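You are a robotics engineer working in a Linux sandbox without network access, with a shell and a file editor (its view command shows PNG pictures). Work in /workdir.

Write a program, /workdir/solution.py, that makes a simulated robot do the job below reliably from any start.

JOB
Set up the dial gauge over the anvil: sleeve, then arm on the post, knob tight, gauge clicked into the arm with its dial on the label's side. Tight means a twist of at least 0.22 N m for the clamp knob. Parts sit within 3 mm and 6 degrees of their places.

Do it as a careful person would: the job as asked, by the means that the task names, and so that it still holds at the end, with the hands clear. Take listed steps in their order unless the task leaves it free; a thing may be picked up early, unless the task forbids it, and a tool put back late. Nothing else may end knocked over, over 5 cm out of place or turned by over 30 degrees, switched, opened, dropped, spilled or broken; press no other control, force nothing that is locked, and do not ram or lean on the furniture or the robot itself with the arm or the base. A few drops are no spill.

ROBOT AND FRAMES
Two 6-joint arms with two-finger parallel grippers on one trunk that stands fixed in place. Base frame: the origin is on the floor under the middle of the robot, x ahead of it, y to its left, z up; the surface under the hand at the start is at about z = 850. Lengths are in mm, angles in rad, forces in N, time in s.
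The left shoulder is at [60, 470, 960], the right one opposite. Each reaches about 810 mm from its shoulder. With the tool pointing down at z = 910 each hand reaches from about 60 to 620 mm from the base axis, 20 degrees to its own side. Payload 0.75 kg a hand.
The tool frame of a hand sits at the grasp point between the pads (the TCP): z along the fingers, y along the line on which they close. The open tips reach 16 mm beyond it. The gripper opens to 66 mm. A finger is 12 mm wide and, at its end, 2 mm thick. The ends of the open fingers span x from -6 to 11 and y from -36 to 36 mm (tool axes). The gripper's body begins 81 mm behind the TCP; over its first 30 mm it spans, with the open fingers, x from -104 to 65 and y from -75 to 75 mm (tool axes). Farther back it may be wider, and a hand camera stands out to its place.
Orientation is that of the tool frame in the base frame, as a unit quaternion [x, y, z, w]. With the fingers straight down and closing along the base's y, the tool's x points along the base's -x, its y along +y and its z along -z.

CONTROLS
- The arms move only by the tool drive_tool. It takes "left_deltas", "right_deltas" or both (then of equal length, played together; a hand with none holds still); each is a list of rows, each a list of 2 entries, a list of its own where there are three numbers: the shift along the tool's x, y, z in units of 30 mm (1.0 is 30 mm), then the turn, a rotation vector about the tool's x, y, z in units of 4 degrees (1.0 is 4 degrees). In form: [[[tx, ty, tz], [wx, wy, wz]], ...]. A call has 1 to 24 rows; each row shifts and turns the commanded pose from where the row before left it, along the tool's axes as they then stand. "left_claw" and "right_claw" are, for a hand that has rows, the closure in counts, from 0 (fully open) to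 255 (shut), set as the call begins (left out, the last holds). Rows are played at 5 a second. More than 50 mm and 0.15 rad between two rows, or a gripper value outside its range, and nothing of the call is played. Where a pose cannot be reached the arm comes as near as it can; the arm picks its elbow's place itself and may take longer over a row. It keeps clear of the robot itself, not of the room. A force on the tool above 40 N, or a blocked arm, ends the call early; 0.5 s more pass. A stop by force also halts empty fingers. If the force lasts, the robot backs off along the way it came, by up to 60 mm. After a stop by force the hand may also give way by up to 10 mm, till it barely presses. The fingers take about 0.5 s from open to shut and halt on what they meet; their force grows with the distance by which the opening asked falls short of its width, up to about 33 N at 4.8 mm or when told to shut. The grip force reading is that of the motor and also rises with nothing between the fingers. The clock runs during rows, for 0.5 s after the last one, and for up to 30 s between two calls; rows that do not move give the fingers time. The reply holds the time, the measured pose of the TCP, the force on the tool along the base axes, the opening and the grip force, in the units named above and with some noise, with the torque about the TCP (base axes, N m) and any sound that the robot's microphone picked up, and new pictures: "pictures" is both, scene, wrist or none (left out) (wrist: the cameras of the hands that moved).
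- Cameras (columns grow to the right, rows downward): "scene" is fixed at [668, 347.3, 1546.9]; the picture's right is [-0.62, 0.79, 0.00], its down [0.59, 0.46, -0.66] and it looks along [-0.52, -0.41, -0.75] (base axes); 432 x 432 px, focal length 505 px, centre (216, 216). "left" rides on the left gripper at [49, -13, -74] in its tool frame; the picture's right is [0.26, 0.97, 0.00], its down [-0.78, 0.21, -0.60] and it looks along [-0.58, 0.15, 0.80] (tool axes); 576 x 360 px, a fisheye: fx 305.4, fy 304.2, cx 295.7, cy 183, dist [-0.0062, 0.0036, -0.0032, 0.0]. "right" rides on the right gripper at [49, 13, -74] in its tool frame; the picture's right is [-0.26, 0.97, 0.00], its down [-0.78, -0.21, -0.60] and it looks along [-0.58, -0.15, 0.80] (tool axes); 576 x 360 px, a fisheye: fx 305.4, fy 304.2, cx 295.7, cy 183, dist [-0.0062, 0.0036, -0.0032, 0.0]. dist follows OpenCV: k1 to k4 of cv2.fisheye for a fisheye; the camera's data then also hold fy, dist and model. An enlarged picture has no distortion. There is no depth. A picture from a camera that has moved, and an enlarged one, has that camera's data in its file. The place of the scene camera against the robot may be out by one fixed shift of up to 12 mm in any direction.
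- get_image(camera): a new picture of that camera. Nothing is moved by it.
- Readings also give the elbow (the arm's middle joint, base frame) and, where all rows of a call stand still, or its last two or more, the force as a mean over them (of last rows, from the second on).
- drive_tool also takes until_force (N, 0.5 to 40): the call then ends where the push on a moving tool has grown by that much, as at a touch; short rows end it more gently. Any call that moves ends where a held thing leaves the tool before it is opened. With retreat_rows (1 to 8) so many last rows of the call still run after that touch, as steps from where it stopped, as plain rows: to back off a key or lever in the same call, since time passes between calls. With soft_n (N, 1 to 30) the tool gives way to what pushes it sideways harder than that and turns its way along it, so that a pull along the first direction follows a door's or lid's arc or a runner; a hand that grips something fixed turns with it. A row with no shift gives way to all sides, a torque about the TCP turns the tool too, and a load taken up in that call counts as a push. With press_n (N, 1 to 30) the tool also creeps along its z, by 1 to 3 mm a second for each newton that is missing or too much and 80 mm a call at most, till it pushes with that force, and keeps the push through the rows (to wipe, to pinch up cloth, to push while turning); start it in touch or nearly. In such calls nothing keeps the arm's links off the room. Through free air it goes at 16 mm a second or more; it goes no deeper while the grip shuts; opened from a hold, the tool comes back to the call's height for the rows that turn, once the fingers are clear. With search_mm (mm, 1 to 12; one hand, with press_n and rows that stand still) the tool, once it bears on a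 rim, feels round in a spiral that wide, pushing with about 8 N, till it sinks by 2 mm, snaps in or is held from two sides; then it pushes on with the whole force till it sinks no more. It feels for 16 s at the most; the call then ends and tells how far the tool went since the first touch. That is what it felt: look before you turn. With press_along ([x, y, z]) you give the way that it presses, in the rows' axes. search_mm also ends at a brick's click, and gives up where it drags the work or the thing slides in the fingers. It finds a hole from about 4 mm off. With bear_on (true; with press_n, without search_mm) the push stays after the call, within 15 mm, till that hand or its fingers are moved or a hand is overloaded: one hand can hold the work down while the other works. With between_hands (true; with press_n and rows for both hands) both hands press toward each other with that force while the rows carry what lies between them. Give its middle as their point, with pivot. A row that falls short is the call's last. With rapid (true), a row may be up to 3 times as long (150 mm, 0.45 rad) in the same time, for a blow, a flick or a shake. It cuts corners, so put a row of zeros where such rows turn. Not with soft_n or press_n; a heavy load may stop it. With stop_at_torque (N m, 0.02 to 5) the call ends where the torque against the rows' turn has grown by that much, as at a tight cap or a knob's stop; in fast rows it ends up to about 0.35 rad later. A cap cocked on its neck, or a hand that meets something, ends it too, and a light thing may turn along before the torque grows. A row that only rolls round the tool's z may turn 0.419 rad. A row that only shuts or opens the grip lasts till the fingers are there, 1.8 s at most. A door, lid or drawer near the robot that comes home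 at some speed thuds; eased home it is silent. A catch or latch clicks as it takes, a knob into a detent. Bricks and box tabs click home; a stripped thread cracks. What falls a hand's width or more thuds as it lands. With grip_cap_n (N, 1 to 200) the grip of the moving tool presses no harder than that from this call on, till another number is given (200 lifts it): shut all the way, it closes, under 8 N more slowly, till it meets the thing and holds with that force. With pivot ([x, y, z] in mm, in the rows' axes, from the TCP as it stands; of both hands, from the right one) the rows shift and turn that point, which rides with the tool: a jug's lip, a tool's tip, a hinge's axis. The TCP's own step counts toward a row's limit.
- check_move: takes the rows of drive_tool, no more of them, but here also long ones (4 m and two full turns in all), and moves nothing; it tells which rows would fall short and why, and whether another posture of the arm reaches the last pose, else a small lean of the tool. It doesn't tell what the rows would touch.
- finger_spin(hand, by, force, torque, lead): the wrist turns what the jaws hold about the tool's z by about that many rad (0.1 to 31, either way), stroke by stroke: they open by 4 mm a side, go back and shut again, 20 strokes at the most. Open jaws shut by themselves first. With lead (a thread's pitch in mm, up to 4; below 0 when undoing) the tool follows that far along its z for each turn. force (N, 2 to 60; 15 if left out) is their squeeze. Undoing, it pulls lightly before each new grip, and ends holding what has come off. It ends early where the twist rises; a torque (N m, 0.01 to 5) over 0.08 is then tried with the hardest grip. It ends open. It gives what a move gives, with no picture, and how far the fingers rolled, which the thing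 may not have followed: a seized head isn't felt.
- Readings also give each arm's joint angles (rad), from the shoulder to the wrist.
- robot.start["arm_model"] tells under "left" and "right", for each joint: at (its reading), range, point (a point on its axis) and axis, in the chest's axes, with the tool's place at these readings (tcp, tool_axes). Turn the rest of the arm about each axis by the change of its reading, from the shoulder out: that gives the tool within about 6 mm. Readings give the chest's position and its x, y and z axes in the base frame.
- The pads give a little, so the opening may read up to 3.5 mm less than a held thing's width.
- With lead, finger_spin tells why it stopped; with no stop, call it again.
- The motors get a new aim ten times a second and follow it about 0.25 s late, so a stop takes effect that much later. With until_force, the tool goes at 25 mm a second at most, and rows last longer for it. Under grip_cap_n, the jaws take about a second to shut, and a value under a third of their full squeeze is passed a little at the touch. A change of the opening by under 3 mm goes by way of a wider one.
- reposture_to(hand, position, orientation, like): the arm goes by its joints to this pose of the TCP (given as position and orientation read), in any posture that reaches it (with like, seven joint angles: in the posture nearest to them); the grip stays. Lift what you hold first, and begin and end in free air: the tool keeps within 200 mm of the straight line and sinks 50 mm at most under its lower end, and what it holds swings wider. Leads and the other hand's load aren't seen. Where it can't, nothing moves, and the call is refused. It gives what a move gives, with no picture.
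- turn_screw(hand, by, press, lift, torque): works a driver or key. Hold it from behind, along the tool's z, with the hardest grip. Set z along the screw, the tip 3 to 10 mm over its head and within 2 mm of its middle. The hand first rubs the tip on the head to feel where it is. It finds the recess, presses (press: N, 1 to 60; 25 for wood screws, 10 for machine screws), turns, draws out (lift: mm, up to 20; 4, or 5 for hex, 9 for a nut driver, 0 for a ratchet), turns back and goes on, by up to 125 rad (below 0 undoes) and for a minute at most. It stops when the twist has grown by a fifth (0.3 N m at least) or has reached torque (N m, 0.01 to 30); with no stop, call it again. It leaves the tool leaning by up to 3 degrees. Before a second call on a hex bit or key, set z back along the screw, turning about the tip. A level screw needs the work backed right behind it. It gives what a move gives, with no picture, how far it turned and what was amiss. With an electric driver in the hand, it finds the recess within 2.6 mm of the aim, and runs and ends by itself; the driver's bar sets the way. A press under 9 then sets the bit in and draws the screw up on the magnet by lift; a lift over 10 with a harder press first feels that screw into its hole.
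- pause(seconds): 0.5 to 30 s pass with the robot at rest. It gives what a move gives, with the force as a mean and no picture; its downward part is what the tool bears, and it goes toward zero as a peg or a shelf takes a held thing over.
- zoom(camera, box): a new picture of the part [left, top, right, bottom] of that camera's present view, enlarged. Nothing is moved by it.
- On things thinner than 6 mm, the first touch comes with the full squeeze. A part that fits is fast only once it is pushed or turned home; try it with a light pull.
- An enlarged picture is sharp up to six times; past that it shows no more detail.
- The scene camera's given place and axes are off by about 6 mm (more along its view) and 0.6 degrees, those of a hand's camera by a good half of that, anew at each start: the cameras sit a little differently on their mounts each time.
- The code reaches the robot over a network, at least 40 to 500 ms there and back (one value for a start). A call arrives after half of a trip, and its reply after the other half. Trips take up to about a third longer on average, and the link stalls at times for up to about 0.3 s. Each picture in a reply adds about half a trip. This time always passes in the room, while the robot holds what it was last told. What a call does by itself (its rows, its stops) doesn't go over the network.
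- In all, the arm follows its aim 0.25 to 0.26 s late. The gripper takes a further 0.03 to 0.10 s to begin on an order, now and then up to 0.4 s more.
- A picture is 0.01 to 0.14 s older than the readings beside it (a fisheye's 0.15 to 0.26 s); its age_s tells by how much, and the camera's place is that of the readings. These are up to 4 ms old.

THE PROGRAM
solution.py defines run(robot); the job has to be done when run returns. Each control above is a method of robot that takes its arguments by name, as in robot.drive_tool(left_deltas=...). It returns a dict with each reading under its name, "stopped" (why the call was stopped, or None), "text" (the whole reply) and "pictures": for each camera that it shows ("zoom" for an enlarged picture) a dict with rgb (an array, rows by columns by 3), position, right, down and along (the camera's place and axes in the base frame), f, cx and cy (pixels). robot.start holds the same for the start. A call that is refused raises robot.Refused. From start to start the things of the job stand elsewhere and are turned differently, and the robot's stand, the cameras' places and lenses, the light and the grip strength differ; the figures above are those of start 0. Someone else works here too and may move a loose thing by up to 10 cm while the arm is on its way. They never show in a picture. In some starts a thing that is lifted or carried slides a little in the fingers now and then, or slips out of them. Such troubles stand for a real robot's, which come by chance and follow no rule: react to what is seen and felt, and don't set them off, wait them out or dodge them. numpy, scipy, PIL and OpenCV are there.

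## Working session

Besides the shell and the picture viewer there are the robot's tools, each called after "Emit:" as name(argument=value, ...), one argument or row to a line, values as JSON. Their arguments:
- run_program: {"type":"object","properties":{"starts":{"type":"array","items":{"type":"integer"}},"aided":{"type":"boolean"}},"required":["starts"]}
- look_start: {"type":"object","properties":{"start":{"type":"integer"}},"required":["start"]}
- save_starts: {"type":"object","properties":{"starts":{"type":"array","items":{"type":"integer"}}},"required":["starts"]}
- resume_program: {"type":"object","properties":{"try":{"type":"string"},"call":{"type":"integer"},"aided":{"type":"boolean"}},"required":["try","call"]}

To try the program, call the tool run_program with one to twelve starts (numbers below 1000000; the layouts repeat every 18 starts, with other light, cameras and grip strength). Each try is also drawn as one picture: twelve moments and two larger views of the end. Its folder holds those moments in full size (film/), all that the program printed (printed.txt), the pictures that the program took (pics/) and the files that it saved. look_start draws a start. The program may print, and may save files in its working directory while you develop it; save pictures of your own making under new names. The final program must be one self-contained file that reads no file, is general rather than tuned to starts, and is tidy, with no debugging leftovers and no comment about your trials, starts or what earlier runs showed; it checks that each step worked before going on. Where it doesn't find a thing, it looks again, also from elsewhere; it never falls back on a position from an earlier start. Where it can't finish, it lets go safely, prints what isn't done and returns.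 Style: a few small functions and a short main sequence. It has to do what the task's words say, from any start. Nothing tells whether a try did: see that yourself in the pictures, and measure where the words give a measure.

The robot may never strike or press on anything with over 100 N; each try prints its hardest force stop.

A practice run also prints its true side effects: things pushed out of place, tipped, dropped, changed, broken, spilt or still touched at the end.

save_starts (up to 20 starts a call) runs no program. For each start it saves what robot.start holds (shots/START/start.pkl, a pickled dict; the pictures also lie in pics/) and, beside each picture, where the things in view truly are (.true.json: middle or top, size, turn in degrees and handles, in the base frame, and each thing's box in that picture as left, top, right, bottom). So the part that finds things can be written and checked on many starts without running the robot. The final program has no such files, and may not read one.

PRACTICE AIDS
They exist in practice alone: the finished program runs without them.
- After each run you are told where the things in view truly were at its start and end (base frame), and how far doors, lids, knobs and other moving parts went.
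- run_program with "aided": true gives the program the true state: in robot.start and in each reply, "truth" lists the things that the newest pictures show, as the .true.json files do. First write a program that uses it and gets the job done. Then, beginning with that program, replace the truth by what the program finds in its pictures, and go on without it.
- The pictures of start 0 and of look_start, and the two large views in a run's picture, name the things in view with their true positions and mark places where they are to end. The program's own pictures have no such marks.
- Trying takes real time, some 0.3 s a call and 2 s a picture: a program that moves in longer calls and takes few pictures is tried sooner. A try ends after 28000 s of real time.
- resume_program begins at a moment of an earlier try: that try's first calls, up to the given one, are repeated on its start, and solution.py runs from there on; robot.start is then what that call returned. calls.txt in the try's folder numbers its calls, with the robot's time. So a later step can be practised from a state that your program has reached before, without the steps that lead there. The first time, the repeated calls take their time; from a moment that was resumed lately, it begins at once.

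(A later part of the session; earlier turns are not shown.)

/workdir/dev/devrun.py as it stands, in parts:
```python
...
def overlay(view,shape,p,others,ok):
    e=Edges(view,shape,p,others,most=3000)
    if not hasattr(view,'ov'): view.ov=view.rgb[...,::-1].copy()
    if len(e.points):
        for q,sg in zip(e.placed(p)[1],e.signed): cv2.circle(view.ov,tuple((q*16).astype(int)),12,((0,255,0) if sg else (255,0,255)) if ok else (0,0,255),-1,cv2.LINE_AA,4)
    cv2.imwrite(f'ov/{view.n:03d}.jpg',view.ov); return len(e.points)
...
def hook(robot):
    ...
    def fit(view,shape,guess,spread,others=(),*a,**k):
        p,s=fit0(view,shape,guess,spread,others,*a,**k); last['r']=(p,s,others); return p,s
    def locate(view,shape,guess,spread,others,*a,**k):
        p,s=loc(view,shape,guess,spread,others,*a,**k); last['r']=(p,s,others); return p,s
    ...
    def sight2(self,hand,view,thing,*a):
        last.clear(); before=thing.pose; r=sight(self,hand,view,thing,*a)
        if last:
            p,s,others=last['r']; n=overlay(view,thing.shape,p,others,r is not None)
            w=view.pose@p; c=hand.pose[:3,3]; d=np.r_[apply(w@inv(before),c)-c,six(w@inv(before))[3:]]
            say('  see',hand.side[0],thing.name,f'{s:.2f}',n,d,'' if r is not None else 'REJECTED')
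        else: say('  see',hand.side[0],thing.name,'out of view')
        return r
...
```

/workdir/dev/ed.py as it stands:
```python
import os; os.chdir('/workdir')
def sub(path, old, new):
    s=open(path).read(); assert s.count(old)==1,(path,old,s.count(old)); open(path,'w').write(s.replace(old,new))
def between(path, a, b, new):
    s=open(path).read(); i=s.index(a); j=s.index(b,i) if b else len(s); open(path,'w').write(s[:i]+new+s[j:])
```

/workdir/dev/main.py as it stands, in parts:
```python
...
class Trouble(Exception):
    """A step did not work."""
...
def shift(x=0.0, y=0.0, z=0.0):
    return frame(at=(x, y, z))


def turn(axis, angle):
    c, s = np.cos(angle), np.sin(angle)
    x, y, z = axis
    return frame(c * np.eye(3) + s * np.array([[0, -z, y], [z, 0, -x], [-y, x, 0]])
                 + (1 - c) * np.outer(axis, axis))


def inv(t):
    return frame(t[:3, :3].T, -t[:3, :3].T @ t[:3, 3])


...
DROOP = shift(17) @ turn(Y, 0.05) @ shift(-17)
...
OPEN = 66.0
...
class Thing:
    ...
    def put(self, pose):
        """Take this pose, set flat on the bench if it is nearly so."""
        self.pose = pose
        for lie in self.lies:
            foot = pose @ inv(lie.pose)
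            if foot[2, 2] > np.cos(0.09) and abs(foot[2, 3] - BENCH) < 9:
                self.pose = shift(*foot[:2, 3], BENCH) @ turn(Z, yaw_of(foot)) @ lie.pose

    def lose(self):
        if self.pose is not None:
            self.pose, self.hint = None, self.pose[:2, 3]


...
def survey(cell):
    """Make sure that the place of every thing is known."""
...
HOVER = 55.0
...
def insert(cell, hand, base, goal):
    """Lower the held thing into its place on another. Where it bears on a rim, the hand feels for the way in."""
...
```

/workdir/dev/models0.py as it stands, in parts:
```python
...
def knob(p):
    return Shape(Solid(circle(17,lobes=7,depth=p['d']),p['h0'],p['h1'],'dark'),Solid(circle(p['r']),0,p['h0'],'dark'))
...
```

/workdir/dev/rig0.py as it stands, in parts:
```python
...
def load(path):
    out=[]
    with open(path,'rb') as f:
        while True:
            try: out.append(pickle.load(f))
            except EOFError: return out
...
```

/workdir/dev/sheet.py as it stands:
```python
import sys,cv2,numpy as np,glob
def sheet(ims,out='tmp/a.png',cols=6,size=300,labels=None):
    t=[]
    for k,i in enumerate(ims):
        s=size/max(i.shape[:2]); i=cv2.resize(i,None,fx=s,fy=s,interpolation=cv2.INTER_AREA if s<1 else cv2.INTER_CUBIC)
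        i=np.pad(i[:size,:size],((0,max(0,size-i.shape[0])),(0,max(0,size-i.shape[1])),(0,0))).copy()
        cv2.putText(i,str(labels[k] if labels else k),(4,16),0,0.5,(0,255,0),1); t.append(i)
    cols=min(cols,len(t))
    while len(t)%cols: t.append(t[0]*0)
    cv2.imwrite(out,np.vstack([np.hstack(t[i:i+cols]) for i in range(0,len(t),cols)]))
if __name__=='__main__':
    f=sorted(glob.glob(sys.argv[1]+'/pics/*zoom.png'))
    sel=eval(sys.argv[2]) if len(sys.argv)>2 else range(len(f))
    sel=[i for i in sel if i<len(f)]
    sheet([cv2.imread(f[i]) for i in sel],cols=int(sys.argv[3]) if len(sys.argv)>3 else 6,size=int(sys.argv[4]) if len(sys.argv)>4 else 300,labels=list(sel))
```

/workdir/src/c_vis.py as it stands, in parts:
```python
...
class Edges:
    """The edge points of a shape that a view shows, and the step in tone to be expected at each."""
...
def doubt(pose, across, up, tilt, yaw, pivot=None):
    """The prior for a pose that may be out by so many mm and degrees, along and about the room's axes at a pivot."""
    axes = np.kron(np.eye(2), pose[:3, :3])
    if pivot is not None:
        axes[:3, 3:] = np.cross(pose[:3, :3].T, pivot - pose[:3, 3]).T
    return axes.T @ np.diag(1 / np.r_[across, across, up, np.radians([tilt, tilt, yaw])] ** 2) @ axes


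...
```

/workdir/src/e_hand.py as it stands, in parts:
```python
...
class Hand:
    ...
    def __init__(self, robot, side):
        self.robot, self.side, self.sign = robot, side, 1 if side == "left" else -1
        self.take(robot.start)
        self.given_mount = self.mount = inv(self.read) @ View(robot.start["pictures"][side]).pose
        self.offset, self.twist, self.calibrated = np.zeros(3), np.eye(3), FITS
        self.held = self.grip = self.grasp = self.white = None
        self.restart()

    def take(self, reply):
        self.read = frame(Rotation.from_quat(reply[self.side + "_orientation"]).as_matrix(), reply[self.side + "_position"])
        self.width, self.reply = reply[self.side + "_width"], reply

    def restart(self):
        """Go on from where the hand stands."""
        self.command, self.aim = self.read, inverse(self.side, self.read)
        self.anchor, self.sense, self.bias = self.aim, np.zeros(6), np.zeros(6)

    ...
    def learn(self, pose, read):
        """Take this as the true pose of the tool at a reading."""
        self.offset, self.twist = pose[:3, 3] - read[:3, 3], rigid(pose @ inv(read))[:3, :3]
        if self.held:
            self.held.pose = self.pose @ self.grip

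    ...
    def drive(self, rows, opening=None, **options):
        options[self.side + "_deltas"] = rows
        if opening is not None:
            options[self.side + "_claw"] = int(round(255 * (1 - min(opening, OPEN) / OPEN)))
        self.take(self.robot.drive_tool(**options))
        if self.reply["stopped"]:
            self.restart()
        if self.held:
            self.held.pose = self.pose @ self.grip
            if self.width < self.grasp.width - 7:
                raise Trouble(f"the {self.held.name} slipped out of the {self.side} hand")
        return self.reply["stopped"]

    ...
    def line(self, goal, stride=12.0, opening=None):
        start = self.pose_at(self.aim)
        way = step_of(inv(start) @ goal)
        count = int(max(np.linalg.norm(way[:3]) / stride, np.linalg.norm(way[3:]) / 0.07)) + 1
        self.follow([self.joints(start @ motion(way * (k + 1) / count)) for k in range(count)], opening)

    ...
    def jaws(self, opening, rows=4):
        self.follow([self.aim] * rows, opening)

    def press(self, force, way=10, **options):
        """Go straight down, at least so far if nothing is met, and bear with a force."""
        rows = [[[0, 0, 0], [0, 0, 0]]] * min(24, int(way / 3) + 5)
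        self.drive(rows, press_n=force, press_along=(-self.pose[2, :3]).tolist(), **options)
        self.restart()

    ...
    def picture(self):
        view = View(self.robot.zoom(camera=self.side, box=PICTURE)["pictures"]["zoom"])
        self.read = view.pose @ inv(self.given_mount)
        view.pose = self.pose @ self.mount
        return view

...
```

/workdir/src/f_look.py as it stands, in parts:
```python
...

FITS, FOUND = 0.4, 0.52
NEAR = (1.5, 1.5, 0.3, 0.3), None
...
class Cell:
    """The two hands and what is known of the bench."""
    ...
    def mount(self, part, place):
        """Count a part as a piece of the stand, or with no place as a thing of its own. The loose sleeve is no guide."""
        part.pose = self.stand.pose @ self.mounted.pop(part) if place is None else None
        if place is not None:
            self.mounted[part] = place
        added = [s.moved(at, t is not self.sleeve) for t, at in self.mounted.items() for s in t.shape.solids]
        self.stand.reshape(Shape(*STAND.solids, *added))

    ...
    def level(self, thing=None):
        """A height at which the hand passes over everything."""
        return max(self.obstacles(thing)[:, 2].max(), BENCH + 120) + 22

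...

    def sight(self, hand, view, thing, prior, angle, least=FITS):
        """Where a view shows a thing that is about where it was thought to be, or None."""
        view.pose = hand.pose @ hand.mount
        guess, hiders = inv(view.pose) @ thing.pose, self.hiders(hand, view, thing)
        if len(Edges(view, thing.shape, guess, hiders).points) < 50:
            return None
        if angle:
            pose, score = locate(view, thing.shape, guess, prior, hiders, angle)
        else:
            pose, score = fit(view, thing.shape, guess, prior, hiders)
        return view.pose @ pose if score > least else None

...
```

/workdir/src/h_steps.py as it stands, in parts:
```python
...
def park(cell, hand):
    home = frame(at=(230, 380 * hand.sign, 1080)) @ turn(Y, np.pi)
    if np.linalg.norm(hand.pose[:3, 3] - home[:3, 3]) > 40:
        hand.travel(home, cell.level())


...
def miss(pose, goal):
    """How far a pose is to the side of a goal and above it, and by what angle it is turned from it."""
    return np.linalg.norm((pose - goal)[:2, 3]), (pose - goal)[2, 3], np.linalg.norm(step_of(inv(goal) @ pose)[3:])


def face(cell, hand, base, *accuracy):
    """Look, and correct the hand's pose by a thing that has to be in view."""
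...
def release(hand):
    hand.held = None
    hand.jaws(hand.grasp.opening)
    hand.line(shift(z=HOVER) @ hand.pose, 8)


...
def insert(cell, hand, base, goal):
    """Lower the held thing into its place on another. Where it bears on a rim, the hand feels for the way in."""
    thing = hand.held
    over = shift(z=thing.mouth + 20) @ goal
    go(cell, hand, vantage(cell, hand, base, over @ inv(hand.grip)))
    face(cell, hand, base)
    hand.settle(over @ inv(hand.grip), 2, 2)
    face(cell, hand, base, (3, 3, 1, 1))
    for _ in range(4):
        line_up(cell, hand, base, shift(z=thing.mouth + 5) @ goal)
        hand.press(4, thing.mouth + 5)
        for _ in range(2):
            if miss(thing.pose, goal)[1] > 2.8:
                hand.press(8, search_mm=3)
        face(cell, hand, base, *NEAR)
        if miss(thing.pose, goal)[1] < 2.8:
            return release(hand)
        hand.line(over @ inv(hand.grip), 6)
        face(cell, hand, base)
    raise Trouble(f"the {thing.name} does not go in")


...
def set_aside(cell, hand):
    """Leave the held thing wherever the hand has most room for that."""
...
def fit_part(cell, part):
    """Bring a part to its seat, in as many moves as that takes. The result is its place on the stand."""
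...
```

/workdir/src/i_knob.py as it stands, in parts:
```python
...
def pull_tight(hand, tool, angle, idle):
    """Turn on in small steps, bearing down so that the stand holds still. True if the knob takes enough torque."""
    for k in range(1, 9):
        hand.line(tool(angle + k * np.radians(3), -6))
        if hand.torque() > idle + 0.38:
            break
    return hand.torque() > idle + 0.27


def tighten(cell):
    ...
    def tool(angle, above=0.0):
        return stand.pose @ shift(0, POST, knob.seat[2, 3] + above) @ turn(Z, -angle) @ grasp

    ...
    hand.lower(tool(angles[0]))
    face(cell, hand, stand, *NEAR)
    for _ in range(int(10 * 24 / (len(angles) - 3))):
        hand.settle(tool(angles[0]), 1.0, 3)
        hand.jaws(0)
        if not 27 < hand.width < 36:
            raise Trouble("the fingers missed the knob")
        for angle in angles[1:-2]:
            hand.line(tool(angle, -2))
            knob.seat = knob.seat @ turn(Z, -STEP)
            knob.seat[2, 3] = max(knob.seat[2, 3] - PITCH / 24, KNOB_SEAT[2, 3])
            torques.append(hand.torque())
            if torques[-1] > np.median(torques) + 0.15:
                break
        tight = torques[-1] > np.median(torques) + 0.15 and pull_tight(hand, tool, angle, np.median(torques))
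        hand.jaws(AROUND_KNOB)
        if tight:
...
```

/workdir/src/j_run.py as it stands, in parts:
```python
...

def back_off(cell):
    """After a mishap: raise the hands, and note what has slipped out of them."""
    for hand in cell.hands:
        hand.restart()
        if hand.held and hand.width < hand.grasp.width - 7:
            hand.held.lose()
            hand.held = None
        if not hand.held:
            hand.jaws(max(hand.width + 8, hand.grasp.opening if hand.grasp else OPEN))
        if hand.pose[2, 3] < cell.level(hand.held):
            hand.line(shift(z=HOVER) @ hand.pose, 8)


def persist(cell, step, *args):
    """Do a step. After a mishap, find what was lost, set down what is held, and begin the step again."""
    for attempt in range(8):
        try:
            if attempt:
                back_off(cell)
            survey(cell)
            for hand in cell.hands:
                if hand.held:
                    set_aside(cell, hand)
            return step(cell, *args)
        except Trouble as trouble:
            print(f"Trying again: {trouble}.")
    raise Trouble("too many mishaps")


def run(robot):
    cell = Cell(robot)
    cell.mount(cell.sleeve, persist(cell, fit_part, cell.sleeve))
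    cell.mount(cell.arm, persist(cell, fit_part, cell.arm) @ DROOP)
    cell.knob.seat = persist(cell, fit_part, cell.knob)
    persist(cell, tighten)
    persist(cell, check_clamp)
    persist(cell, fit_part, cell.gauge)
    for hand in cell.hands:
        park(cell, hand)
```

```bash
cd /workdir && ls runs | tail -5; grep -n "" runs/028_start7/out.txt | sed -n '/TIGHTEN/,$p' | cut -c1-170 | head -90; cat runs/028_start7/printed.txt | head; ls runs/028_start7
```

```text
024_start7
025_start7
026_start7
027_start7
028_start7
238:[137] TIGHTEN
239:[137] checkpoint tighten
240:[137] LONGEST_STROKE
241:[137]   left lean 0.0 [285.0 540.0]
242:[138]    drive l 14  [ 373.7   25.6 1020.1] err [-1.4 -2.7 -5.4] F [ 2.3 -0.6  0.3] tq -0.05 w 49.6  
243:[139]    drive l 2  [ 372.2   27.4 1023.1] err [-2.9 -0.9 -2.4] F [-3.1  4.9 -1.3] tq -0.06 w 49.6  
244:[140]   see l stand 0.86 618 [-1.1  0.7  1.9  0.5  0.3 -0.2] 
245:[141]    drive l 4  [ 406.5   59.2 1013.4] err [1.4 1.0 2.9] F [ 12.0 -15.0   3.8] tq 0.04 w 49.6  
246:[142]    drive l 4  [ 405.8   60.8 1014.8] err [0.7 2.6 4.3] F [ 2.9 -2.8 -0.3] tq 0.11 w 49.6  
247:[143]    drive l 4  [ 405.6   61.3 1016.8] err [0.5 3.1 6.3] F [-4.5  5.3 -4.3] tq 0.09 w 49.6  
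248:[144]    drive l 4  [ 405.6   60.7 1019.8] err [0.5 2.5 9.3] F [ 1.4 -1.8 -0.3] tq 0.11 w 49.6  
249:[145]    drive l 4  [ 405.5   61.4 1017.9] err [0.4 3.2 7.4] F [-6.4  5.9 -5.4] tq 0.11 w 49.6  
250:[146]    drive l 15  [ 406.6   60.0 1019.9] err [1.5 1.8 9.4] F [ 7.7 -9.0  3.9] tq -0.06 w 49.6  
251:[147]   see l stand 0.91 261 [ 1.3  0.3 -1.2 -1.0 -0.4  0.4] 
252:[148]    drive l 7  [407.1  58.0 979.1] err [ 2.0 -0.2  3.6] F [ 10.9 -14.0   3.3] tq 0.08 w 49.6  
253:[149]    drive l 2  [405.4  58.1 975.4] err [ 0.3 -0.1 -0.1] F [ 11.1 -12.9   3.0] tq -0.03 w 49.6  
254:[150]   see l stand 0.78 313 [-0.3 -1.2  0.4 -0.0  0.1  0.5] 
255:[151]    drive l 6  [406.4  59.1 976.0] err [1.3 0.9 0.5] F [ 11.7 -12.9   2.8] tq 0.07 w 49.6  
256:[152]    drive l 6  [405.3  57.8 974.8] err [ 0.2 -0.4 -0.7] F [ 11.0 -12.3   3.2] tq 0.04 w 49.6  
257:[153]    drive l 4  [405.5  58.1 975.2] err [ 0.4 -0.1 -0.3] F [ 2.1 -1.4  0.2] tq 0.07 w 32.2  
258:[154]    drive l 4  [405.4  57.8 975.3] err [ 0.3 -0.4  1.8] F [ 8.9 -8.9  1.8] tq 0.12 w 32.2  
259:[155]    drive l 4  [405.7  57.7 975.2] err [ 0.6 -0.5  1.7] F [ 10.4 -11.8   1.7] tq 0.14 w 32.2  
260:[156]    drive l 4  [405.7  57.9 974.8] err [ 0.6 -0.3  1.4] F [ 5.5 -4.9  0.6] tq 0.12 w 32.2  
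261:[157]    drive l 4  [406.0  57.6 974.7] err [ 0.9 -0.6  1.3] F [ 7.8 -7.6  0.0] tq 0.14 w 32.2  
262:[158]    drive l 4  [405.7  57.4 974.8] err [ 0.6 -0.8  1.5] F [ 5.7 -6.3 -0.3] tq 0.09 w 32.6  
263:[159]    drive l 4  [405.4  57.1 975.1] err [ 0.3 -1.1  1.8] F [ 1.6 -1.9  1.1] tq 0.09 w 32.6  
264:[160]    drive l 4  [402.5  58.1 974.9] err [-2.6 -0.1  1.7] F [-3.6  4.3 -0.8] tq 0.13 w 32.6  
265:[161]    drive l 4  [402.4  58.0 974.8] err [-2.7 -0.2  1.6] F [-4.0  3.8 -1.3] tq 0.11 w 32.6  
266:[162]    drive l 4  [402.2  57.9 974.8] err [-2.9 -0.3  1.7] F [-1.9  3.3 -0.4] tq 0.10 w 32.6  
267:[163]    drive l 4  [401.5  57.7 974.7] err [-3.6 -0.5  1.6] F [-5.0  5.6 -1.8] tq 0.09 w 32.6  
268:[164]    drive l 4  [401.3  57.6 974.7] err [-3.8 -0.6  1.7] F [ 1.1 -0.5  0.1] tq 0.15 w 32.6  
269:[165]    drive l 4  [401.5  57.6 974.5] err [-3.6 -0.6  1.5] F [ 10.3 -11.1   4.3] tq 0.13 w 32.6  
270:[166]    drive l 4  [401.2  57.8 974.5] err [-3.9 -0.4  1.6] F [ 1.2 -1.1 -0.4] tq 0.12 w 32.6  
271:[167]    drive l 4  [401.1  57.9 974.4] err [-4.0 -0.3  1.5] F [ 1.3 -1.9 -0.8] tq 0.13 w 32.6  
272:[168]    drive l 4  [400.9  58.1 974.2] err [-4.2 -0.1  1.4] F [-0.3 -0.1  0.2] tq 0.11 w 32.6  
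273:[169]    drive l 4  [401.4  57.7 974.6] err [-3.7 -0.5  1.8] F [-2.8  3.5 -4.5] tq -0.03 w 49.6  
274:[170]    drive l 24  [403.6  55.7 983.3] err [-1.5 -2.5  8.6] F [ 3.3 -3.5 -0.2] tq -0.09 w 49.6  
275:[171]    drive l 12  [403.8  55.6 983.5] err [-1.3 -2.6  8.8] F [ 7.3 -8.6  2.1] tq -0.04 w 49.6  
276:[172]   see l stand 0.89 289 [-3.7  1.5  0.0 -0.0 -0.0  2.3] 
277:[173]    drive l 1  [400.7  58.4 976.2] err [-0.6 -1.4  1.5] F [ 11.2 -12.9   2.5] tq -0.08 w 49.6  
278:[174]    drive l 6  [400.9  58.0 975.2] err [-0.4 -1.8  0.5] F [ 9.5 -9.5  1.4] tq 0.08 w 49.6  
279:[175]    drive l 6  [401.7  60.2 975.5] err [0.4 0.4 0.8] F [ 10.1 -11.0   1.7] tq 0.06 w 49.6  
280:[176]    drive l 4  [401.8  60.1 975.5] err [0.5 0.3 0.8] F [ 12.0 -14.0   2.1] tq 0.11 w 32.2  
281:[177]    drive l 4  [401.5  60.1 975.6] err [0.2 0.3 2.9] F [ 11.1 -12.1   3.2] tq 0.13 w 32.2  
282:[178]    drive l 4  [401.0  59.9 975.7] err [-0.3  0.1  3.0] F [-1.1  0.8  0.6] tq 0.15 w 32.2  
283:[179]    drive l 4  [401.5  59.8 975.5] err [0.2 0.0 2.9] F [ 2.9 -3.0  0.0] tq 0.12 w 32.2  
284:[180]    drive l 4  [401.3  59.8 975.6] err [-0.0  0.0  3.0] F [ 2.9 -3.3  0.0] tq 0.11 w 32.2  
285:[181]    drive l 4  [401.3  60.1 975.6] err [-0.0  0.3  3.1] F [-2.8  3.5 -2.3] tq 0.13 w 32.2  
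286:[182]    drive l 4  [401.2  60.8 975.8] err [-0.1  1.0  3.3] F [-4.0  6.8 -3.2] tq 0.12 w 32.2  
287:[183]    drive l 4  [401.2  60.6 975.7] err [-0.1  0.8  3.3] F [-5.4  8.2 -3.9] tq 0.13 w 32.2  
288:[184]    drive l 4  [401.8  60.0 975.5] err [0.5 0.2 3.1] F [ 6.7 -7.4 -0.4] tq 0.11 w 32.2  
289:[185]    drive l 4  [400.8  60.0 975.6] err [-0.5  0.2  3.3] F [-0.4  1.9  0.5] tq 0.11 w 32.2  
290:[186]    drive l 4  [400.4  59.9 975.6] err [-0.9  0.1  3.3] F [ 0.2 -0.8  0.9] tq 0.15 w 32.2  
291:[187]    drive l 4  [399.9  59.6 975.5] err [-1.4 -0.2  3.3] F [ 5.7 -5.3  0.4] tq 0.10 w 32.2  
292:[188]    drive l 4  [399.5  59.7 975.8] err [-1.8 -0.1  3.6] F [ 9.0 -8.0  1.2] tq 0.10 w 32.2  
293:[189]    drive l 4  [398.5  59.8 975.6] err [-2.8  0.0  3.5] F [-2.0  2.1  0.6] tq 0.15 w 32.2  
294:[190]    drive l 4  [399.4  60.3 975.3] err [-1.9  0.5  3.2] F [-2.0  1.5 -0.3] tq 0.09 w 32.2  
295:[191]    drive l 4  [399.7  60.6 975.1] err [-1.6  0.8  3.1] F [ 4.8 -2.9  0.4] tq 0.14 w 32.2  
296:[192]    drive l 4  [399.8  60.4 975.7] err [-1.5  0.6  3.7] F [ 2.3 -1.4 -0.9] tq 0.05 w 49.2  
297:[193]    drive l 24  [400.4  58.3 985.1] err [-0.9 -1.5 11.1] F [-2.0  2.5 -1.8] tq -0.04 w 49.2  
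298:[194]    drive l 12  [399.5  59.1 984.9] err [-1.8 -0.7 10.9] F [-6.4  8.6 -4.4] tq -0.09 w 49.2  
299:[195]   see l stand 0.91 258 [-0.2  3.5  0.2  0.0  0.0  3.1] 
300:[196]    drive l 1  [400.9  62.2 975.2] err [-0.2 -1.2  1.2] F [  9.3 -11.3   1.9] tq -0.05 w 49.2  
301:[197]    drive l 6  [401.7  63.4 975.3] err [0.6 0.0 1.3] F [ 11.2 -12.7   2.5] tq 0.07 w 49.2  
302:[198]    drive l 4  [402.1  63.5 975.4] err [1.0 0.1 1.4] F [ 11.0 -12.8   3.1] tq 0.08 w 32.2  
303:[199]    drive l 4  [402.1  63.3 975.5] err [ 1.0 -0.1  3.5] F [ 11.9 -12.5   4.6] tq 0.18 w 32.2  
304:[200]    drive l 4  [402.0  63.2 975.5] err [ 0.9 -0.2  3.6] F [ 6.9 -6.6 -0.3] tq 0.15 w 32.2  
305:[201]    drive l 4  [401.9  63.5 975.6] err [0.8 0.1 3.7] F [ 7.7 -7.7  1.6] tq 0.16 w 32.2  
306:[202]    drive l 4  [402.0  63.8 975.7] err [0.9 0.4 3.9] F [ 10.2 -10.8   1.1] tq 0.13 w 32.2  
307:[203]    drive l 4  [402.2  64.4 975.5] err [1.1 1.0 3.7] F [ 0.6  0.7 -0.6] tq 0.13 w 32.2  
308:[204]    drive l 4  [403.1  64.3 975.2] err [2.0 0.9 3.5] F [ 7.5 -7.9 -0.5] tq 0.12 w 32.2  
309:[205]    drive l 4  [403.3  63.9 975.0] err [2.2 0.5 3.3] F [ 5.8 -5.2 -0.1] tq 0.12 w 32.2  
310:[206]    drive l 4  [403.6  63.6 975.1] err [2.5 0.2 3.5] F [ 13.5 -12.8   2.1] tq 0.09 w 32.2  
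311:[207]    drive l 4  [402.4  63.3 975.2] err [ 1.3 -0.1  3.7] F [ 2.9 -2.9 -0.8] tq 0.09 w 32.2  
312:[208]    drive l 4  [401.5  63.2 975.1] err [ 0.4 -0.2  3.6] F [ 5.6 -5.9  0.1] tq 0.10 w 32.2  
313:[209]    drive l 4  [400.5  62.9 975.3] err [-0.6 -0.5  3.9] F [ 1.2 -0.9  0.1] tq 0.12 w 32.2  
314:[210]    drive l 4  [399.8  63.2 975.5] err [-1.3 -0.2  4.1] F [-1.2  2.1 -0.9] tq 0.09 w 32.2  
315:[211]    drive l 4  [399.6  63.3 975.3] err [-1.5 -0.1  4.0] F [ 11.4 -12.4   2.7] tq 0.16 w 32.2  
316:[212]    drive l 4  [399.3  63.5 974.7] err [-1.8  0.1  3.4] F [ 5.4 -5.0  0.4] tq 0.13 w 32.2  
317:[213]    drive l 4  [399.2  63.9 974.6] err [-1.9  0.5  3.4] F [ 6.0 -7.5  0.0] tq 0.15 w 32.2  
318:[214]    drive l 4  [399.2  64.1 974.6] err [-1.9  0.7  3.4] F [ 2.0 -1.7 -0.8] tq 0.02 w 49.2  
319:[215]    drive l 24  [400.2  62.3 984.4] err [-0.9 -1.1 11.2] F [ 3.1 -2.8  0.9] tq -0.07 w 49.2  
320:[216]    drive l 12  [400.1  61.9 984.2] err [-1.0 -1.5 11.0] F [ 6.1 -5.2  2.1] tq -0.04 w 49.2  
321:[217]   see l stand 0.89 257 [ 0.8  3.2  0.0  0.0 -0.1  4.1] 
322:[218]    drive l 2  [400.3  65.2 976.5] err [-1.6 -1.4  3.3] F [ 10.7 -12.7   1.4] tq -0.07 w 49.2  
323:[219]    drive l 6  [401.6  67.4 975.9] err [-0.3  0.8  2.7] F [ 9.8 -9.6  1.8] tq 0.10 w 49.2  
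324:[220]    drive l 6  [401.1  66.1 972.9] err [-0.8 -0.5 -0.3] F [ 10.7 -12.6   2.3] tq 0.04 w 49.2  
325:[221]    drive l 4  [402.1  66.6 973.5] err [ 0.2 -0.0  0.3] F [ 4.5 -4.2  1.2] tq 0.05 w 32.2  
326:[222]    drive l 4  [402.6  66.5 973.3] err [ 0.7 -0.1  2.1] F [ 11.0 -10.1   4.3] tq 0.09 w 32.2  
327:[223]    drive l 4  [402.5  66.4 973.4] err [ 0.6 -0.2  2.3] F [ 1.4 -0.6  0.6] tq 0.13 w 32.2  
Trying again: the knob is not seen in the left hand.
calls.txt
ck_check_clamp.pkl
ck_fit_partarm.pkl
ck_fit_partgauge.pkl
ck_fit_partknob.pkl
ck_fit_partsleeve.pkl
ck_tighten.pkl
film
film.png
log.pkl
out.txt
ov
pics
printed.txt
solution.py
```

```bash
cd /workdir && cat dev/tr.py dev/calls.py dev/ovs.py; sed -n '/class Log/,/^class /p' dev/rig0.py
```

```text
import sys,glob; sys.path.insert(0,'/workdir/dev')
from rig0 import load
L=load(glob.glob('/workdir/runs/'+sys.argv[1]+'*')[0]+'/log.pkl')
for i in eval(sys.argv[2]):
    n,k,r=L[i]; print(i,n,[(t['name'][-6:],t['centre'],t['yaw'],t['tilt']) for t in r.get('truth',[]) if any(w in t['name'] for w in sys.argv[3].split(','))])
import sys,glob; sys.path.insert(0,'/workdir/dev')
from rig0 import load
L=load(glob.glob('/workdir/runs/'+sys.argv[1]+'*')[0]+'/log.pkl')
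for i in eval(sys.argv[2]):
    n,k,r=L[i]; print(i,n,{a:(b if 'deltas' not in a else len(b)) for a,b in k.items()}); print(r['text'][:int(sys.argv[3]) if len(sys.argv)>3 else 1500])
import sys,glob,cv2; sys.path.insert(0,'/workdir/dev')
from sheet import sheet
f=sorted(glob.glob(glob.glob('/workdir/runs/'+sys.argv[1]+'*')[0]+'/ov/*.jpg')); n=[int(x.split('/')[-1][:-4]) for x in f]
sel=eval(sys.argv[2]) if len(sys.argv)>2 else n
k=[i for i,x in enumerate(n) if x in sel]
sheet([cv2.imread(f[i]) for i in k],out='/workdir/tmp/a.png',cols=int(sys.argv[3]) if len(sys.argv)>3 else 4,size=int(sys.argv[4]) if len(sys.argv)>4 else 450,labels=[n[i] for i in k])
class Log:
    """dev wrapper: records all calls"""
    def __init__(s,robot):
        s.robot=robot; s.start=robot.start; s.Refused=robot.Refused; s.f=open('log.pkl','wb'); pickle.dump(('start',{},robot.start),s.f); s.n=0
    def note(s,k,v): pickle.dump((k,v,None),s.f); s.f.flush()
    def __getattr__(s,n):
        def call(**k):
            r=getattr(s.robot,n)(**k); s.n+=1
            pickle.dump((n,k,r),s.f); s.f.flush(); return r
        return call
def load(path):
    out=[]
    with open(path,'rb') as f:
        while True:
            try: out.append(pickle.load(f))
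            except EOFError: return out
def read_pose(r,side):
    return frame(Rotation.from_quat(r[side+'_orientation']).as_matrix(),r[side+'_position'])
class Hand:
```

```bash
cd /workdir && python3 dev/tr.py 028 'range(152,222)' 'stand' | cut -c1-100 | awk '{print}' | head -75; python3 - <<'E'
import sys; sys.path.insert(0,'/workdir/dev')
from rig0 import load
L=load('/workdir/runs/028_start7/log.pkl')
for i,(n,k,r) in enumerate(L):
    if r and r.get('heard'): print(i,repr(r['heard']), r['text'][-300:])
print(L[200][2].keys())
E
```

```text
152 drive_tool [(' stand', [405.0, 15.0, 902.0], -90.0, 0)]
153 drive_tool [(' stand', [405.0, 15.0, 902.0], -90.0, 0)]
154 drive_tool [(' stand', [405.0, 15.0, 903.0], -90.0, 0)]
155 drive_tool [(' stand', [405.0, 15.0, 903.0], -90.0, 0)]
156 drive_tool [(' stand', [405.0, 15.0, 903.0], -90.0, 0)]
157 drive_tool [(' stand', [405.0, 15.0, 903.0], -90.0, 0)]
158 drive_tool [(' stand', [405.0, 15.0, 903.0], -90.0, 0)]
159 drive_tool [(' stand', [405.0, 15.0, 903.0], -90.0, 0)]
160 drive_tool [(' stand', [403.0, 17.0, 903.0], -88.0, 0)]
161 drive_tool [(' stand', [403.0, 17.0, 902.0], -88.0, 0)]
162 drive_tool [(' stand', [403.0, 17.0, 902.0], -88.0, 0)]
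163 drive_tool [(' stand', [403.0, 17.0, 903.0], -88.0, 0)]
164 drive_tool [(' stand', [403.0, 17.0, 903.0], -88.0, 0)]
165 drive_tool [(' stand', [403.0, 17.0, 902.0], -88.0, 0)]
166 drive_tool [(' stand', [403.0, 17.0, 903.0], -88.0, 0)]
167 drive_tool [(' stand', [403.0, 17.0, 902.0], -88.0, 0)]
168 drive_tool [(' stand', [403.0, 17.0, 902.0], -88.0, 0)]
169 drive_tool [(' stand', [403.0, 17.0, 902.0], -88.0, 0)]
170 drive_tool [(' stand', [403.0, 17.0, 902.0], -88.0, 0)]
171 drive_tool [(' stand', [403.0, 17.0, 902.0], -88.0, 0)]
172 zoom [(' stand', [403.0, 17.0, 902.0], -88.0, 0)]
173 drive_tool [(' stand', [403.0, 17.0, 902.0], -88.0, 0)]
174 drive_tool [(' stand', [403.0, 17.0, 902.0], -88.0, 0)]
175 drive_tool [(' stand', [403.0, 17.0, 902.0], -88.0, 0)]
176 drive_tool [(' stand', [403.0, 17.0, 903.0], -88.0, 0)]
177 drive_tool [(' stand', [402.0, 17.0, 903.0], -88.0, 0)]
178 drive_tool [(' stand', [402.0, 17.0, 903.0], -88.0, 1)]
179 drive_tool [(' stand', [402.0, 17.0, 903.0], -88.0, 1)]
180 drive_tool [(' stand', [403.0, 17.0, 903.0], -87.0, 1)]
181 drive_tool [(' stand', [403.0, 18.0, 903.0], -87.0, 1)]
182 drive_tool [(' stand', [404.0, 19.0, 903.0], -85.0, 1)]
183 drive_tool [(' stand', [404.0, 19.0, 903.0], -85.0, 1)]
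184 drive_tool [(' stand', [404.0, 19.0, 903.0], -85.0, 1)]
185 drive_tool [(' stand', [404.0, 19.0, 903.0], -85.0, 1)]
186 drive_tool [(' stand', [404.0, 19.0, 903.0], -85.0, 1)]
187 drive_tool [(' stand', [404.0, 19.0, 903.0], -85.0, 1)]
188 drive_tool [(' stand', [404.0, 19.0, 903.0], -85.0, 1)]
189 drive_tool [(' stand', [404.0, 19.0, 903.0], -85.0, 1)]
190 drive_tool [(' stand', [404.0, 19.0, 903.0], -85.0, 1)]
191 drive_tool [(' stand', [405.0, 20.0, 903.0], -85.0, 1)]
192 drive_tool [(' stand', [405.0, 20.0, 902.0], -85.0, 0)]
193 drive_tool [(' stand', [405.0, 20.0, 902.0], -85.0, 0)]
194 drive_tool [(' stand', [405.0, 20.0, 902.0], -85.0, 0)]
195 zoom [(' stand', [405.0, 20.0, 902.0], -85.0, 0)]
196 drive_tool [(' stand', [405.0, 20.0, 902.0], -85.0, 0)]
197 drive_tool [(' stand', [405.0, 20.0, 902.0], -85.0, 0)]
198 drive_tool [(' stand', [405.0, 20.0, 903.0], -85.0, 0)]
199 drive_tool [(' stand', [405.0, 20.0, 903.0], -85.0, 0)]
200 drive_tool [(' stand', [405.0, 20.0, 903.0], -85.0, 1)]
201 drive_tool [(' stand', [405.0, 20.0, 903.0], -84.0, 1)]
202 drive_tool [(' stand', [406.0, 21.0, 903.0], -83.0, 1)]
203 drive_tool [(' stand', [407.0, 23.0, 903.0], -82.0, 1)]
204 drive_tool [(' stand', [408.0, 23.0, 903.0], -81.0, 1)]
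205 drive_tool [(' stand', [408.0, 23.0, 903.0], -81.0, 0)]
206 drive_tool [(' stand', [408.0, 23.0, 903.0], -81.0, 0)]
207 drive_tool [(' stand', [408.0, 23.0, 903.0], -81.0, 1)]
208 drive_tool [(' stand', [408.0, 23.0, 903.0], -81.0, 1)]
209 drive_tool [(' stand', [407.0, 23.0, 903.0], -81.0, 1)]
210 drive_tool [(' stand', [407.0, 23.0, 903.0], -81.0, 1)]
211 drive_tool [(' stand', [407.0, 23.0, 903.0], -81.0, 1)]
212 drive_tool [(' stand', [408.0, 23.0, 903.0], -81.0, 1)]
213 drive_tool [(' stand', [408.0, 24.0, 903.0], -81.0, 1)]
214 drive_tool [(' stand', [408.0, 24.0, 902.0], -81.0, 0)]
215 drive_tool [(' stand', [408.0, 24.0, 902.0], -81.0, 0)]
216 drive_tool [(' stand', [408.0, 24.0, 902.0], -81.0, 0)]
217 zoom [(' stand', [408.0, 24.0, 902.0], -81.0, 0)]
218 drive_tool [(' stand', [408.0, 24.0, 902.0], -81.0, 0)]
219 drive_tool [(' stand', [408.0, 24.0, 902.0], -81.0, 0)]
220 drive_tool [(' stand', [408.0, 24.0, 902.0], -81.0, 0)]
221 drive_tool [(' stand', [408.0, 24.0, 903.0], -81.0, 0)]
401 'snap' .189]
the left tool went since the first touch: [0.6, 1.0, -19.8]
chest position: [0.1, 0.1, 959.9]
chest axes: [[1.0, 0.0, 0.0], [0.0, 1.0, 0.0], [0.0, 0.0, 1.0]]
heard: snap
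stopped in row 8 (left hand): it sank and bears again, or is held from two sides; the commanded pose is now the measured one
dict_keys(['stopped', 'text', 't', 'left_position', 'left_orientation', 'left_contact_force', 'left_wrist_torque', 'left_width', 'left_grasp_force', 'left_joint angles', 'left_elbow', 'right_position', 'right_orientation', 'right_contact_force', 'right_wrist_torque', 'right_width', 'right_grasp_force', 'right_joint angles', 'right_elbow', "left joints allow a turn about the tool's z of", 'chest position', 'chest axes', 'truth', 'pictures'])
```

```bash
cd /workdir
python3 - <<'E'
import sys; sys.path.insert(0,'/workdir/dev')
from ed import *
between('src/f_look.py','    def sight(self',None,'''    def sight(self, hand, view, thing, prior, angle):
        """How well a view shows a thing that is about where it was thought to be, and at what pose."""
        view.pose = hand.pose @ hand.mount
        guess, hiders = inv(view.pose) @ thing.pose, self.hiders(hand, view, thing)
        if len(Edges(view, thing.shape, guess, hiders).points) < 50:
            return 0.0, thing.pose
        if angle:
            pose, score = locate(view, thing.shape, guess, prior, hiders, angle)
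        else:
            pose, score = fit(view, thing.shape, guess, prior, hiders)
        return score, view.pose @ pose

    def look(self, hand):
        """A new picture, with the held thing's place in the hand brought up to date: it may have slid or swung."""
        view, thing, sights = hand.picture(), hand.held, []
        if thing is None:
            return view
        for swing in (0, 12, -12, 24, -24, 36, -36):
            thing.pose = hand.pose @ shift(3, 0, 8) @ turn(Y, np.radians(swing)) @ shift(-3, 0, -8) @ hand.grip
            sights.append(self.sight(hand, view, thing, doubt(thing.pose, 3, 3, 4, 3), 0.1))
            if sights[-1][0] > FOUND:
                break
        score, pose = sights[-1] if sights[-1][0] > FOUND else sights[0]
        if score < FAINT:
            thing.pose = hand.pose @ hand.grip
            raise Trouble(f"the {thing.name} is not seen in the {hand.side} hand")
        thing.pose, hand.grip = pose, inv(hand.pose) @ pose
        return view

    def bearings(self, hand, view, thing, spread=(5, 5, 2, 2), angle=0.1):
        """Correct the hand's pose by a thing whose pose is known. True if the view shows it."""
        score, found = self.sight(hand, view, thing, doubt(thing.pose, *spread, hand.pose[:3, 3]), angle)
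        if score > FITS:
            hand.learn(thing.pose @ inv(found) @ hand.pose, hand.read)
            view.pose = hand.pose @ hand.mount
        return score > FITS

    def track(self, hand, view, thing, spread=(8, 3, 1.5, 5), angle=0.12):
        """Correct the pose of a thing. True if the view shows it."""
        score, found = self.sight(hand, view, thing, doubt(thing.pose, *spread), angle)
        if score > FITS:
            thing.put(found)
        return score > FITS
''')
sub('src/f_look.py','FITS, FOUND = 0.4, 0.52','FAINT, FITS, FOUND = 0.33, 0.4, 0.52')
sub('dev/devrun.py','''n=overlay(view,thing.shape,p,others,r is not None)''','''n=overlay(view,thing.shape,p,others,r[0]>FITS)''')
sub('dev/devrun.py',"""'' if r is not None else 'REJECTED')""","""'' if r[0]>FITS else 'REJECTED')""")
sub('src/e_hand.py','''        self.take(self.robot.drive_tool(**options))
        if self.reply["stopped"]:
''','''        try:
            self.take(self.robot.drive_tool(**options))
        except self.robot.Refused as refusal:
            raise Trouble(f"a move of the {self.side} hand was refused: {refusal}") from None
        self.heard += self.reply.get("heard") or ""
        if self.reply["stopped"]:
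''')
sub('src/e_hand.py','''        self.held = self.grip = self.grasp = self.white = None
''','''        self.held = self.grip = self.grasp = self.white = None
        self.heard = ""
''')
sub('src/h_steps.py','''        hand.press(4, thing.mouth + 5)
        for _ in range(2):
            if miss(thing.pose, goal)[1] > 2.8:
                hand.press(8, search_mm=3)
        face(cell, hand, base, *NEAR)
        if miss(thing.pose, goal)[1] < 2.8:
            return release(hand)
''','''        hand.heard = ""
        hand.press(4, thing.mouth + 5)
        for _ in range(2):
            if miss(thing.pose, goal)[1] > 2.8 and "snap" not in hand.heard:
                hand.press(8, search_mm=3)
        for force in (12, 18, 25):
            if clicks and "snap" not in hand.heard and miss(thing.pose, goal)[1] < 10:
                hand.press(force)
        face(cell, hand, base, *NEAR)
        if "snap" in hand.heard if clicks else miss(thing.pose, goal)[1] < 2.8:
            return release(hand)
''')
sub('src/h_steps.py','''    over = shift(z=thing.mouth + 20) @ goal
''','''    over, clicks = shift(z=thing.mouth + 20) @ goal, thing is cell.gauge and base is cell.stand
''')
between('src/j_run.py','def back_off',None,'''def back_off(cell):
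    """After a mishap: note what has slipped out of the hands, open those that are empty, and raise them."""
    for hand in cell.hands:
        hand.restart()
        if hand.held and hand.width < hand.grasp.width - 7:
            hand.held.lose()
            hand.held = None
        if not hand.held and hand.width < OPEN - 2:
            hand.jaws(hand.width + 12)
        if hand.pose[2, 3] < cell.level(hand.held):
            hand.line(shift(z=HOVER) @ hand.pose, 8)


def persist(cell, step):
    """Do a step. After a mishap, find what was lost, set down what is held, and begin the step again."""
    for attempt in range(8):
        try:
            if attempt:
                back_off(cell)
            survey(cell)
            for hand in cell.hands:
                if hand.held:
                    set_aside(cell, hand)
            return step(cell)
        except Trouble as trouble:
            print(f"Trying again: {trouble}.")
    raise Trouble("too many mishaps")


def withdraw(cell):
    """Leave the hands empty and clear of the work."""
    for hand in cell.hands:
        try:
            if hand.held:
                set_aside(cell, hand)
            park(cell, hand)
        except Trouble as trouble:
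            print(f"The {hand.side} hand stays where it is: {trouble}.")


def fit_sleeve(cell):
    cell.mount(cell.sleeve, fit_part(cell, cell.sleeve))


def fit_arm(cell):
    cell.mount(cell.arm, fit_part(cell, cell.arm) @ DROOP)


def fit_knob(cell):
    cell.knob.seat = fit_part(cell, cell.knob)


def fit_gauge(cell):
    fit_part(cell, cell.gauge)


def run(robot):
    cell = Cell(robot)
    todo = [("sleeve on the post", fit_sleeve), ("arm on the post", fit_arm), ("knob on its stud", fit_knob),
            ("knob tight", tighten), ("clamp checked", check_clamp), ("gauge clicked into the arm", fit_gauge)]
    try:
        while todo:
            persist(cell, todo[0][1])
            print(f"Done: {todo.pop(0)[0]}.")
    except Trouble as trouble:
        print(f"Giving up, {trouble}. Not done: {', '.join(name for name, _ in todo)}.")
    withdraw(cell)
''')
sub('src/i_knob.py','hand.line(tool(angle, -2))','hand.line(tool(angle, -5))')
sub('src/i_knob.py','np.radians(3), -6))','np.radians(3), -7))')
E
sh build.sh; cp dev/sol_full.py solution.py; python3 -c "import sys; sys.path.insert(0,'dev'); import devrun"
```

```text
(no output)
```

Emit:
run_program(
  starts=[15,17,0,9],
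  aided=true,
)

```text
start 15: the program ran to its end; ended at 735 s after 400 calls; force stops 0; side effects: none; picture: runs/029_start15/film.png
truly, at the start (base frame, mm): height sleeve middle [371.0, 63.0, 867.0], turned -141.0 degrees; gauge arm middle [348.0, 270.0, 859.0], turned -124.0 degrees; clamp knob middle [453.0, 228.0, 863.0], turned 146.0 degrees; dial gauge middle [352.0, -59.0, 860.0], turned 58.0 degrees; gauge rest middle [440.0, -20.0, 876.0], turned -90.0 degrees; gauge stand middle [455.0, 115.0, 902.0], turned -90.0 degrees; parts scale tare button middle [564.0, 245.0, 869.0], slid to -0.0 (shut 0.0, open 2.0); ink pad middle [650.0, 0.0, 858.0], turned -90.0 degrees; lot card middle [585.0, 135.0, 851.0], turned -86.0 degrees; gap gauge middle [600.0, 448.0, 882.0], turned -82.0 degrees; gauge block middle [570.0, 520.0, 884.0], turned -90.0 degrees
truly, at the end (base frame, mm): height sleeve middle [455.0, 153.0, 908.0], turned -138.0 degrees; gauge arm middle [455.0, 119.0, 934.0], turned -90.0 degrees; clamp knob middle [455.0, 153.0, 956.0], turned -80.0 degrees; dial gauge middle [454.0, 80.0, 953.0], turned -90.0 degrees; gauge block middle [570.0, 520.0, 884.0], turned -90.0 degrees; gauge stand middle [455.0, 115.0, 902.0], turned -90.0 degrees; gap gauge middle [600.0, 448.0, 882.0], turned -82.0 degrees; parts scale tare button middle [564.0, 245.0, 869.0], slid to -0.0 (shut 0.0, open 2.0); gauge block middle [597.0, 520.0, 884.0], turned -87.0 degrees; granite surface plate middle [600.0, 480.0, 865.0], turned -90.0 degrees; gauge block middle [624.0, 520.0, 884.0], turned -84.0 degrees
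truly, parts that move: parts scale tare button slides from 0 (shut) to 2 (open) mm: -0 at the start, -0 to -0 on the way, -0 at the end
Done: sleeve on the post.
Done: arm on the post.
Done: knob on its stud.
Done: knob tight.
Done: clamp checked.
Done: gauge clicked into the arm.

start 17: the program crashed; ended at 910 s after 446 calls; force stops 0; side effects: none; picture: runs/029_start17/film.png
truly, at the start (base frame, mm): height sleeve middle [478.0, 66.0, 867.0], turned -24.0 degrees; gauge arm middle [379.0, 95.0, 859.0], turned 3.0 degrees; clamp knob middle [318.0, -33.0, 863.0], turned -24.0 degrees; dial gauge middle [288.0, -216.0, 860.0], turned -86.0 degrees; gauge rest middle [440.0, -220.0, 876.0], turned -90.0 degrees; gauge stand middle [455.0, -85.0, 902.0], turned -90.0 degrees; parts scale tare button middle [564.0, 45.0, 869.0], slid to -0.0 (shut 0.0, open 2.0); lot card middle [585.0, -65.0, 851.0], turned -86.0 degrees; ink pad middle [650.0, -200.0, 858.0], turned -90.0 degrees; gap gauge middle [600.0, 248.0, 882.0], turned -82.0 degrees; gauge block middle [570.0, 320.0, 884.0], turned -90.0 degrees; granite surface plate middle [600.0, 280.0, 865.0], turned -90.0 degrees; parts scale middle [650.0, 100.0, 859.0], turned -90.0 degrees; gauge block middle [597.0, 320.0, 884.0], turned -87.0 degrees
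truly, at the end (base frame, mm): height sleeve middle [448.0, -38.0, 907.0], turned 1.0 degrees; gauge arm middle [442.0, -71.0, 934.0], turned -100.0 degrees; clamp knob middle [448.0, -38.0, 956.0], turned -90.0 degrees; dial gauge middle [288.0, -216.0, 860.0], turned -86.0 degrees; gauge stand middle [443.0, -75.0, 902.0], turned -98.0 degrees; gauge rest middle [440.0, -220.0, 876.0], turned -90.0 degrees; lot card middle [585.0, -65.0, 851.0], turned -86.0 degrees; parts scale tare button middle [564.0, 45.0, 869.0], slid to -0.0 (shut 0.0, open 2.0); ink pad middle [650.0, -200.0, 858.0], turned -90.0 degrees; parts scale middle [650.0, 100.0, 859.0], turned -90.0 degrees; gauge block middle [570.0, 320.0, 884.0], turned -90.0 degrees; sponge middle [750.0, -70.0, 866.0]; gauge block middle [597.0, 320.0, 884.0], turned -87.0 degrees; gap gauge middle [600.0, 248.0, 882.0], turned -82.0 degrees; granite surface plate middle [600.0, 280.0, 865.0], turned -90.0 degrees; rubber stamp middle [780.0, -210.0, 889.0], turned -90.0 degrees
truly, parts that move: parts scale tare button slides from 0 (shut) to 2 (open) mm: -0 at the start, -0 to -0 on the way, -0 at the end
Done: sleeve on the post.
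Done: arm on the post.
Done: knob on its stud.
Done: knob tight.
Trying again: the clamped arm is not seen.
Traceback (most recent call last):
  File "solution.py", line 4, in run
    main.run(devrun.hook(robot))
    ~~~~~~~~^^^^^^^^^^^^^^^^^^^^
  File "/workdir/dev/main.py", line 1376, in run
    persist(cell, todo[0][1])
    ~~~~~~~^^^^^^^^^^^^^^^^^^
  File "/workdir/dev/main.py", line 1337, in persist
    return step(cell)
  File "/workdir/dev/devrun.py", line 70, in g
    try: r=f(*a,**k)
           ~^^^^^^^^
  File "/workdir/dev/main.py", line 1299, in check_clamp
    cell.mount(arm, None)
    ~~~~~~~~~~^^^^^^^^^^^
  File "/workdir/dev/main.py", line 700, in mount
    part.pose = self.stand.pose @ self.mounted.pop(part) if place is None else None
                                  ~~~~~~~~~~~~~~~~^^^^^^
KeyError: <main.Thing object at 0x7feae8b58770>

start 0: the simulator could not run this start; take another

start 9: the program ran to its end; ended at 2454 s after 948 calls; force stops 0; side effects: none; picture: runs/029_start9/film.png
truly, at the start (base frame, mm): height sleeve middle [310.0, 141.0, 867.0], turned -173.0 degrees; gauge arm middle [450.0, 275.0, 859.0], turned 109.0 degrees; clamp knob middle [322.0, 68.0, 863.0], turned -80.0 degrees; dial gauge middle [365.0, -13.0, 860.0], turned -91.0 degrees; gauge rest middle [440.0, -70.0, 876.0], turned -90.0 degrees; gauge stand middle [455.0, 65.0, 902.0], turned -90.0 degrees; parts scale tare button middle [564.0, 195.0, 869.0], slid to -0.0 (shut 0.0, open 2.0); lot card middle [585.0, 85.0, 851.0], turned -86.0 degrees; ink pad middle [650.0, -50.0, 858.0], turned -90.0 degrees; gap gauge middle [600.0, 398.0, 882.0], turned -82.0 degrees; parts scale middle [650.0, 250.0, 859.0],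 turned -90.0 degrees
truly, at the end (base frame, mm): height sleeve middle [446.0, 107.0, 907.0], turned -168.0 degrees; gauge arm middle [447.0, 74.0, 934.0], turned -89.0 degrees; clamp knob middle [446.0, 107.0, 956.0], turned -123.0 degrees; dial gauge middle [448.0, 35.0, 953.0], turned -12.0 degrees; gauge block middle [570.0, 470.0, 884.0], turned -90.0 degrees; gap gauge middle [600.0, 398.0, 882.0], turned -82.0 degrees; gauge block middle [597.0, 470.0, 884.0], turned -87.0 degrees; parts scale tare button middle [564.0, 195.0, 869.0], slid to -0.0 (shut 0.0, open 2.0); gauge stand middle [449.0, 69.0, 902.0], turned -86.0 degrees; granite surface plate middle [600.0, 430.0, 865.0], turned -90.0 degrees; gauge block middle [624.0, 470.0, 884.0], turned -84.0 degrees; gauge rest middle [440.0, -70.0, 876.0], turned -90.0 degrees
truly, parts that move: parts scale tare button slides from 0 (shut) to 2 (open) mm: -0 at the start, -0 to -0 on the way, -0 at the end
Done: sleeve on the post.
Done: arm on the post.
Done: knob on its stud.
Done: knob tight.
Done: clamp checked.
Trying again: the gauge is not seen on the stand.
Trying again: the gauge was not found.
Trying again: the gauge is not where it was.
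Trying again: the gauge was not found.
Trying again: the gauge is not where it was.
Trying again: the gauge is not where it was.
Trying again: the gauge is not where it was.
Trying again: the gauge is not where it was.
Giving up, too many mishaps. Not done: gauge clicked into the arm.
```

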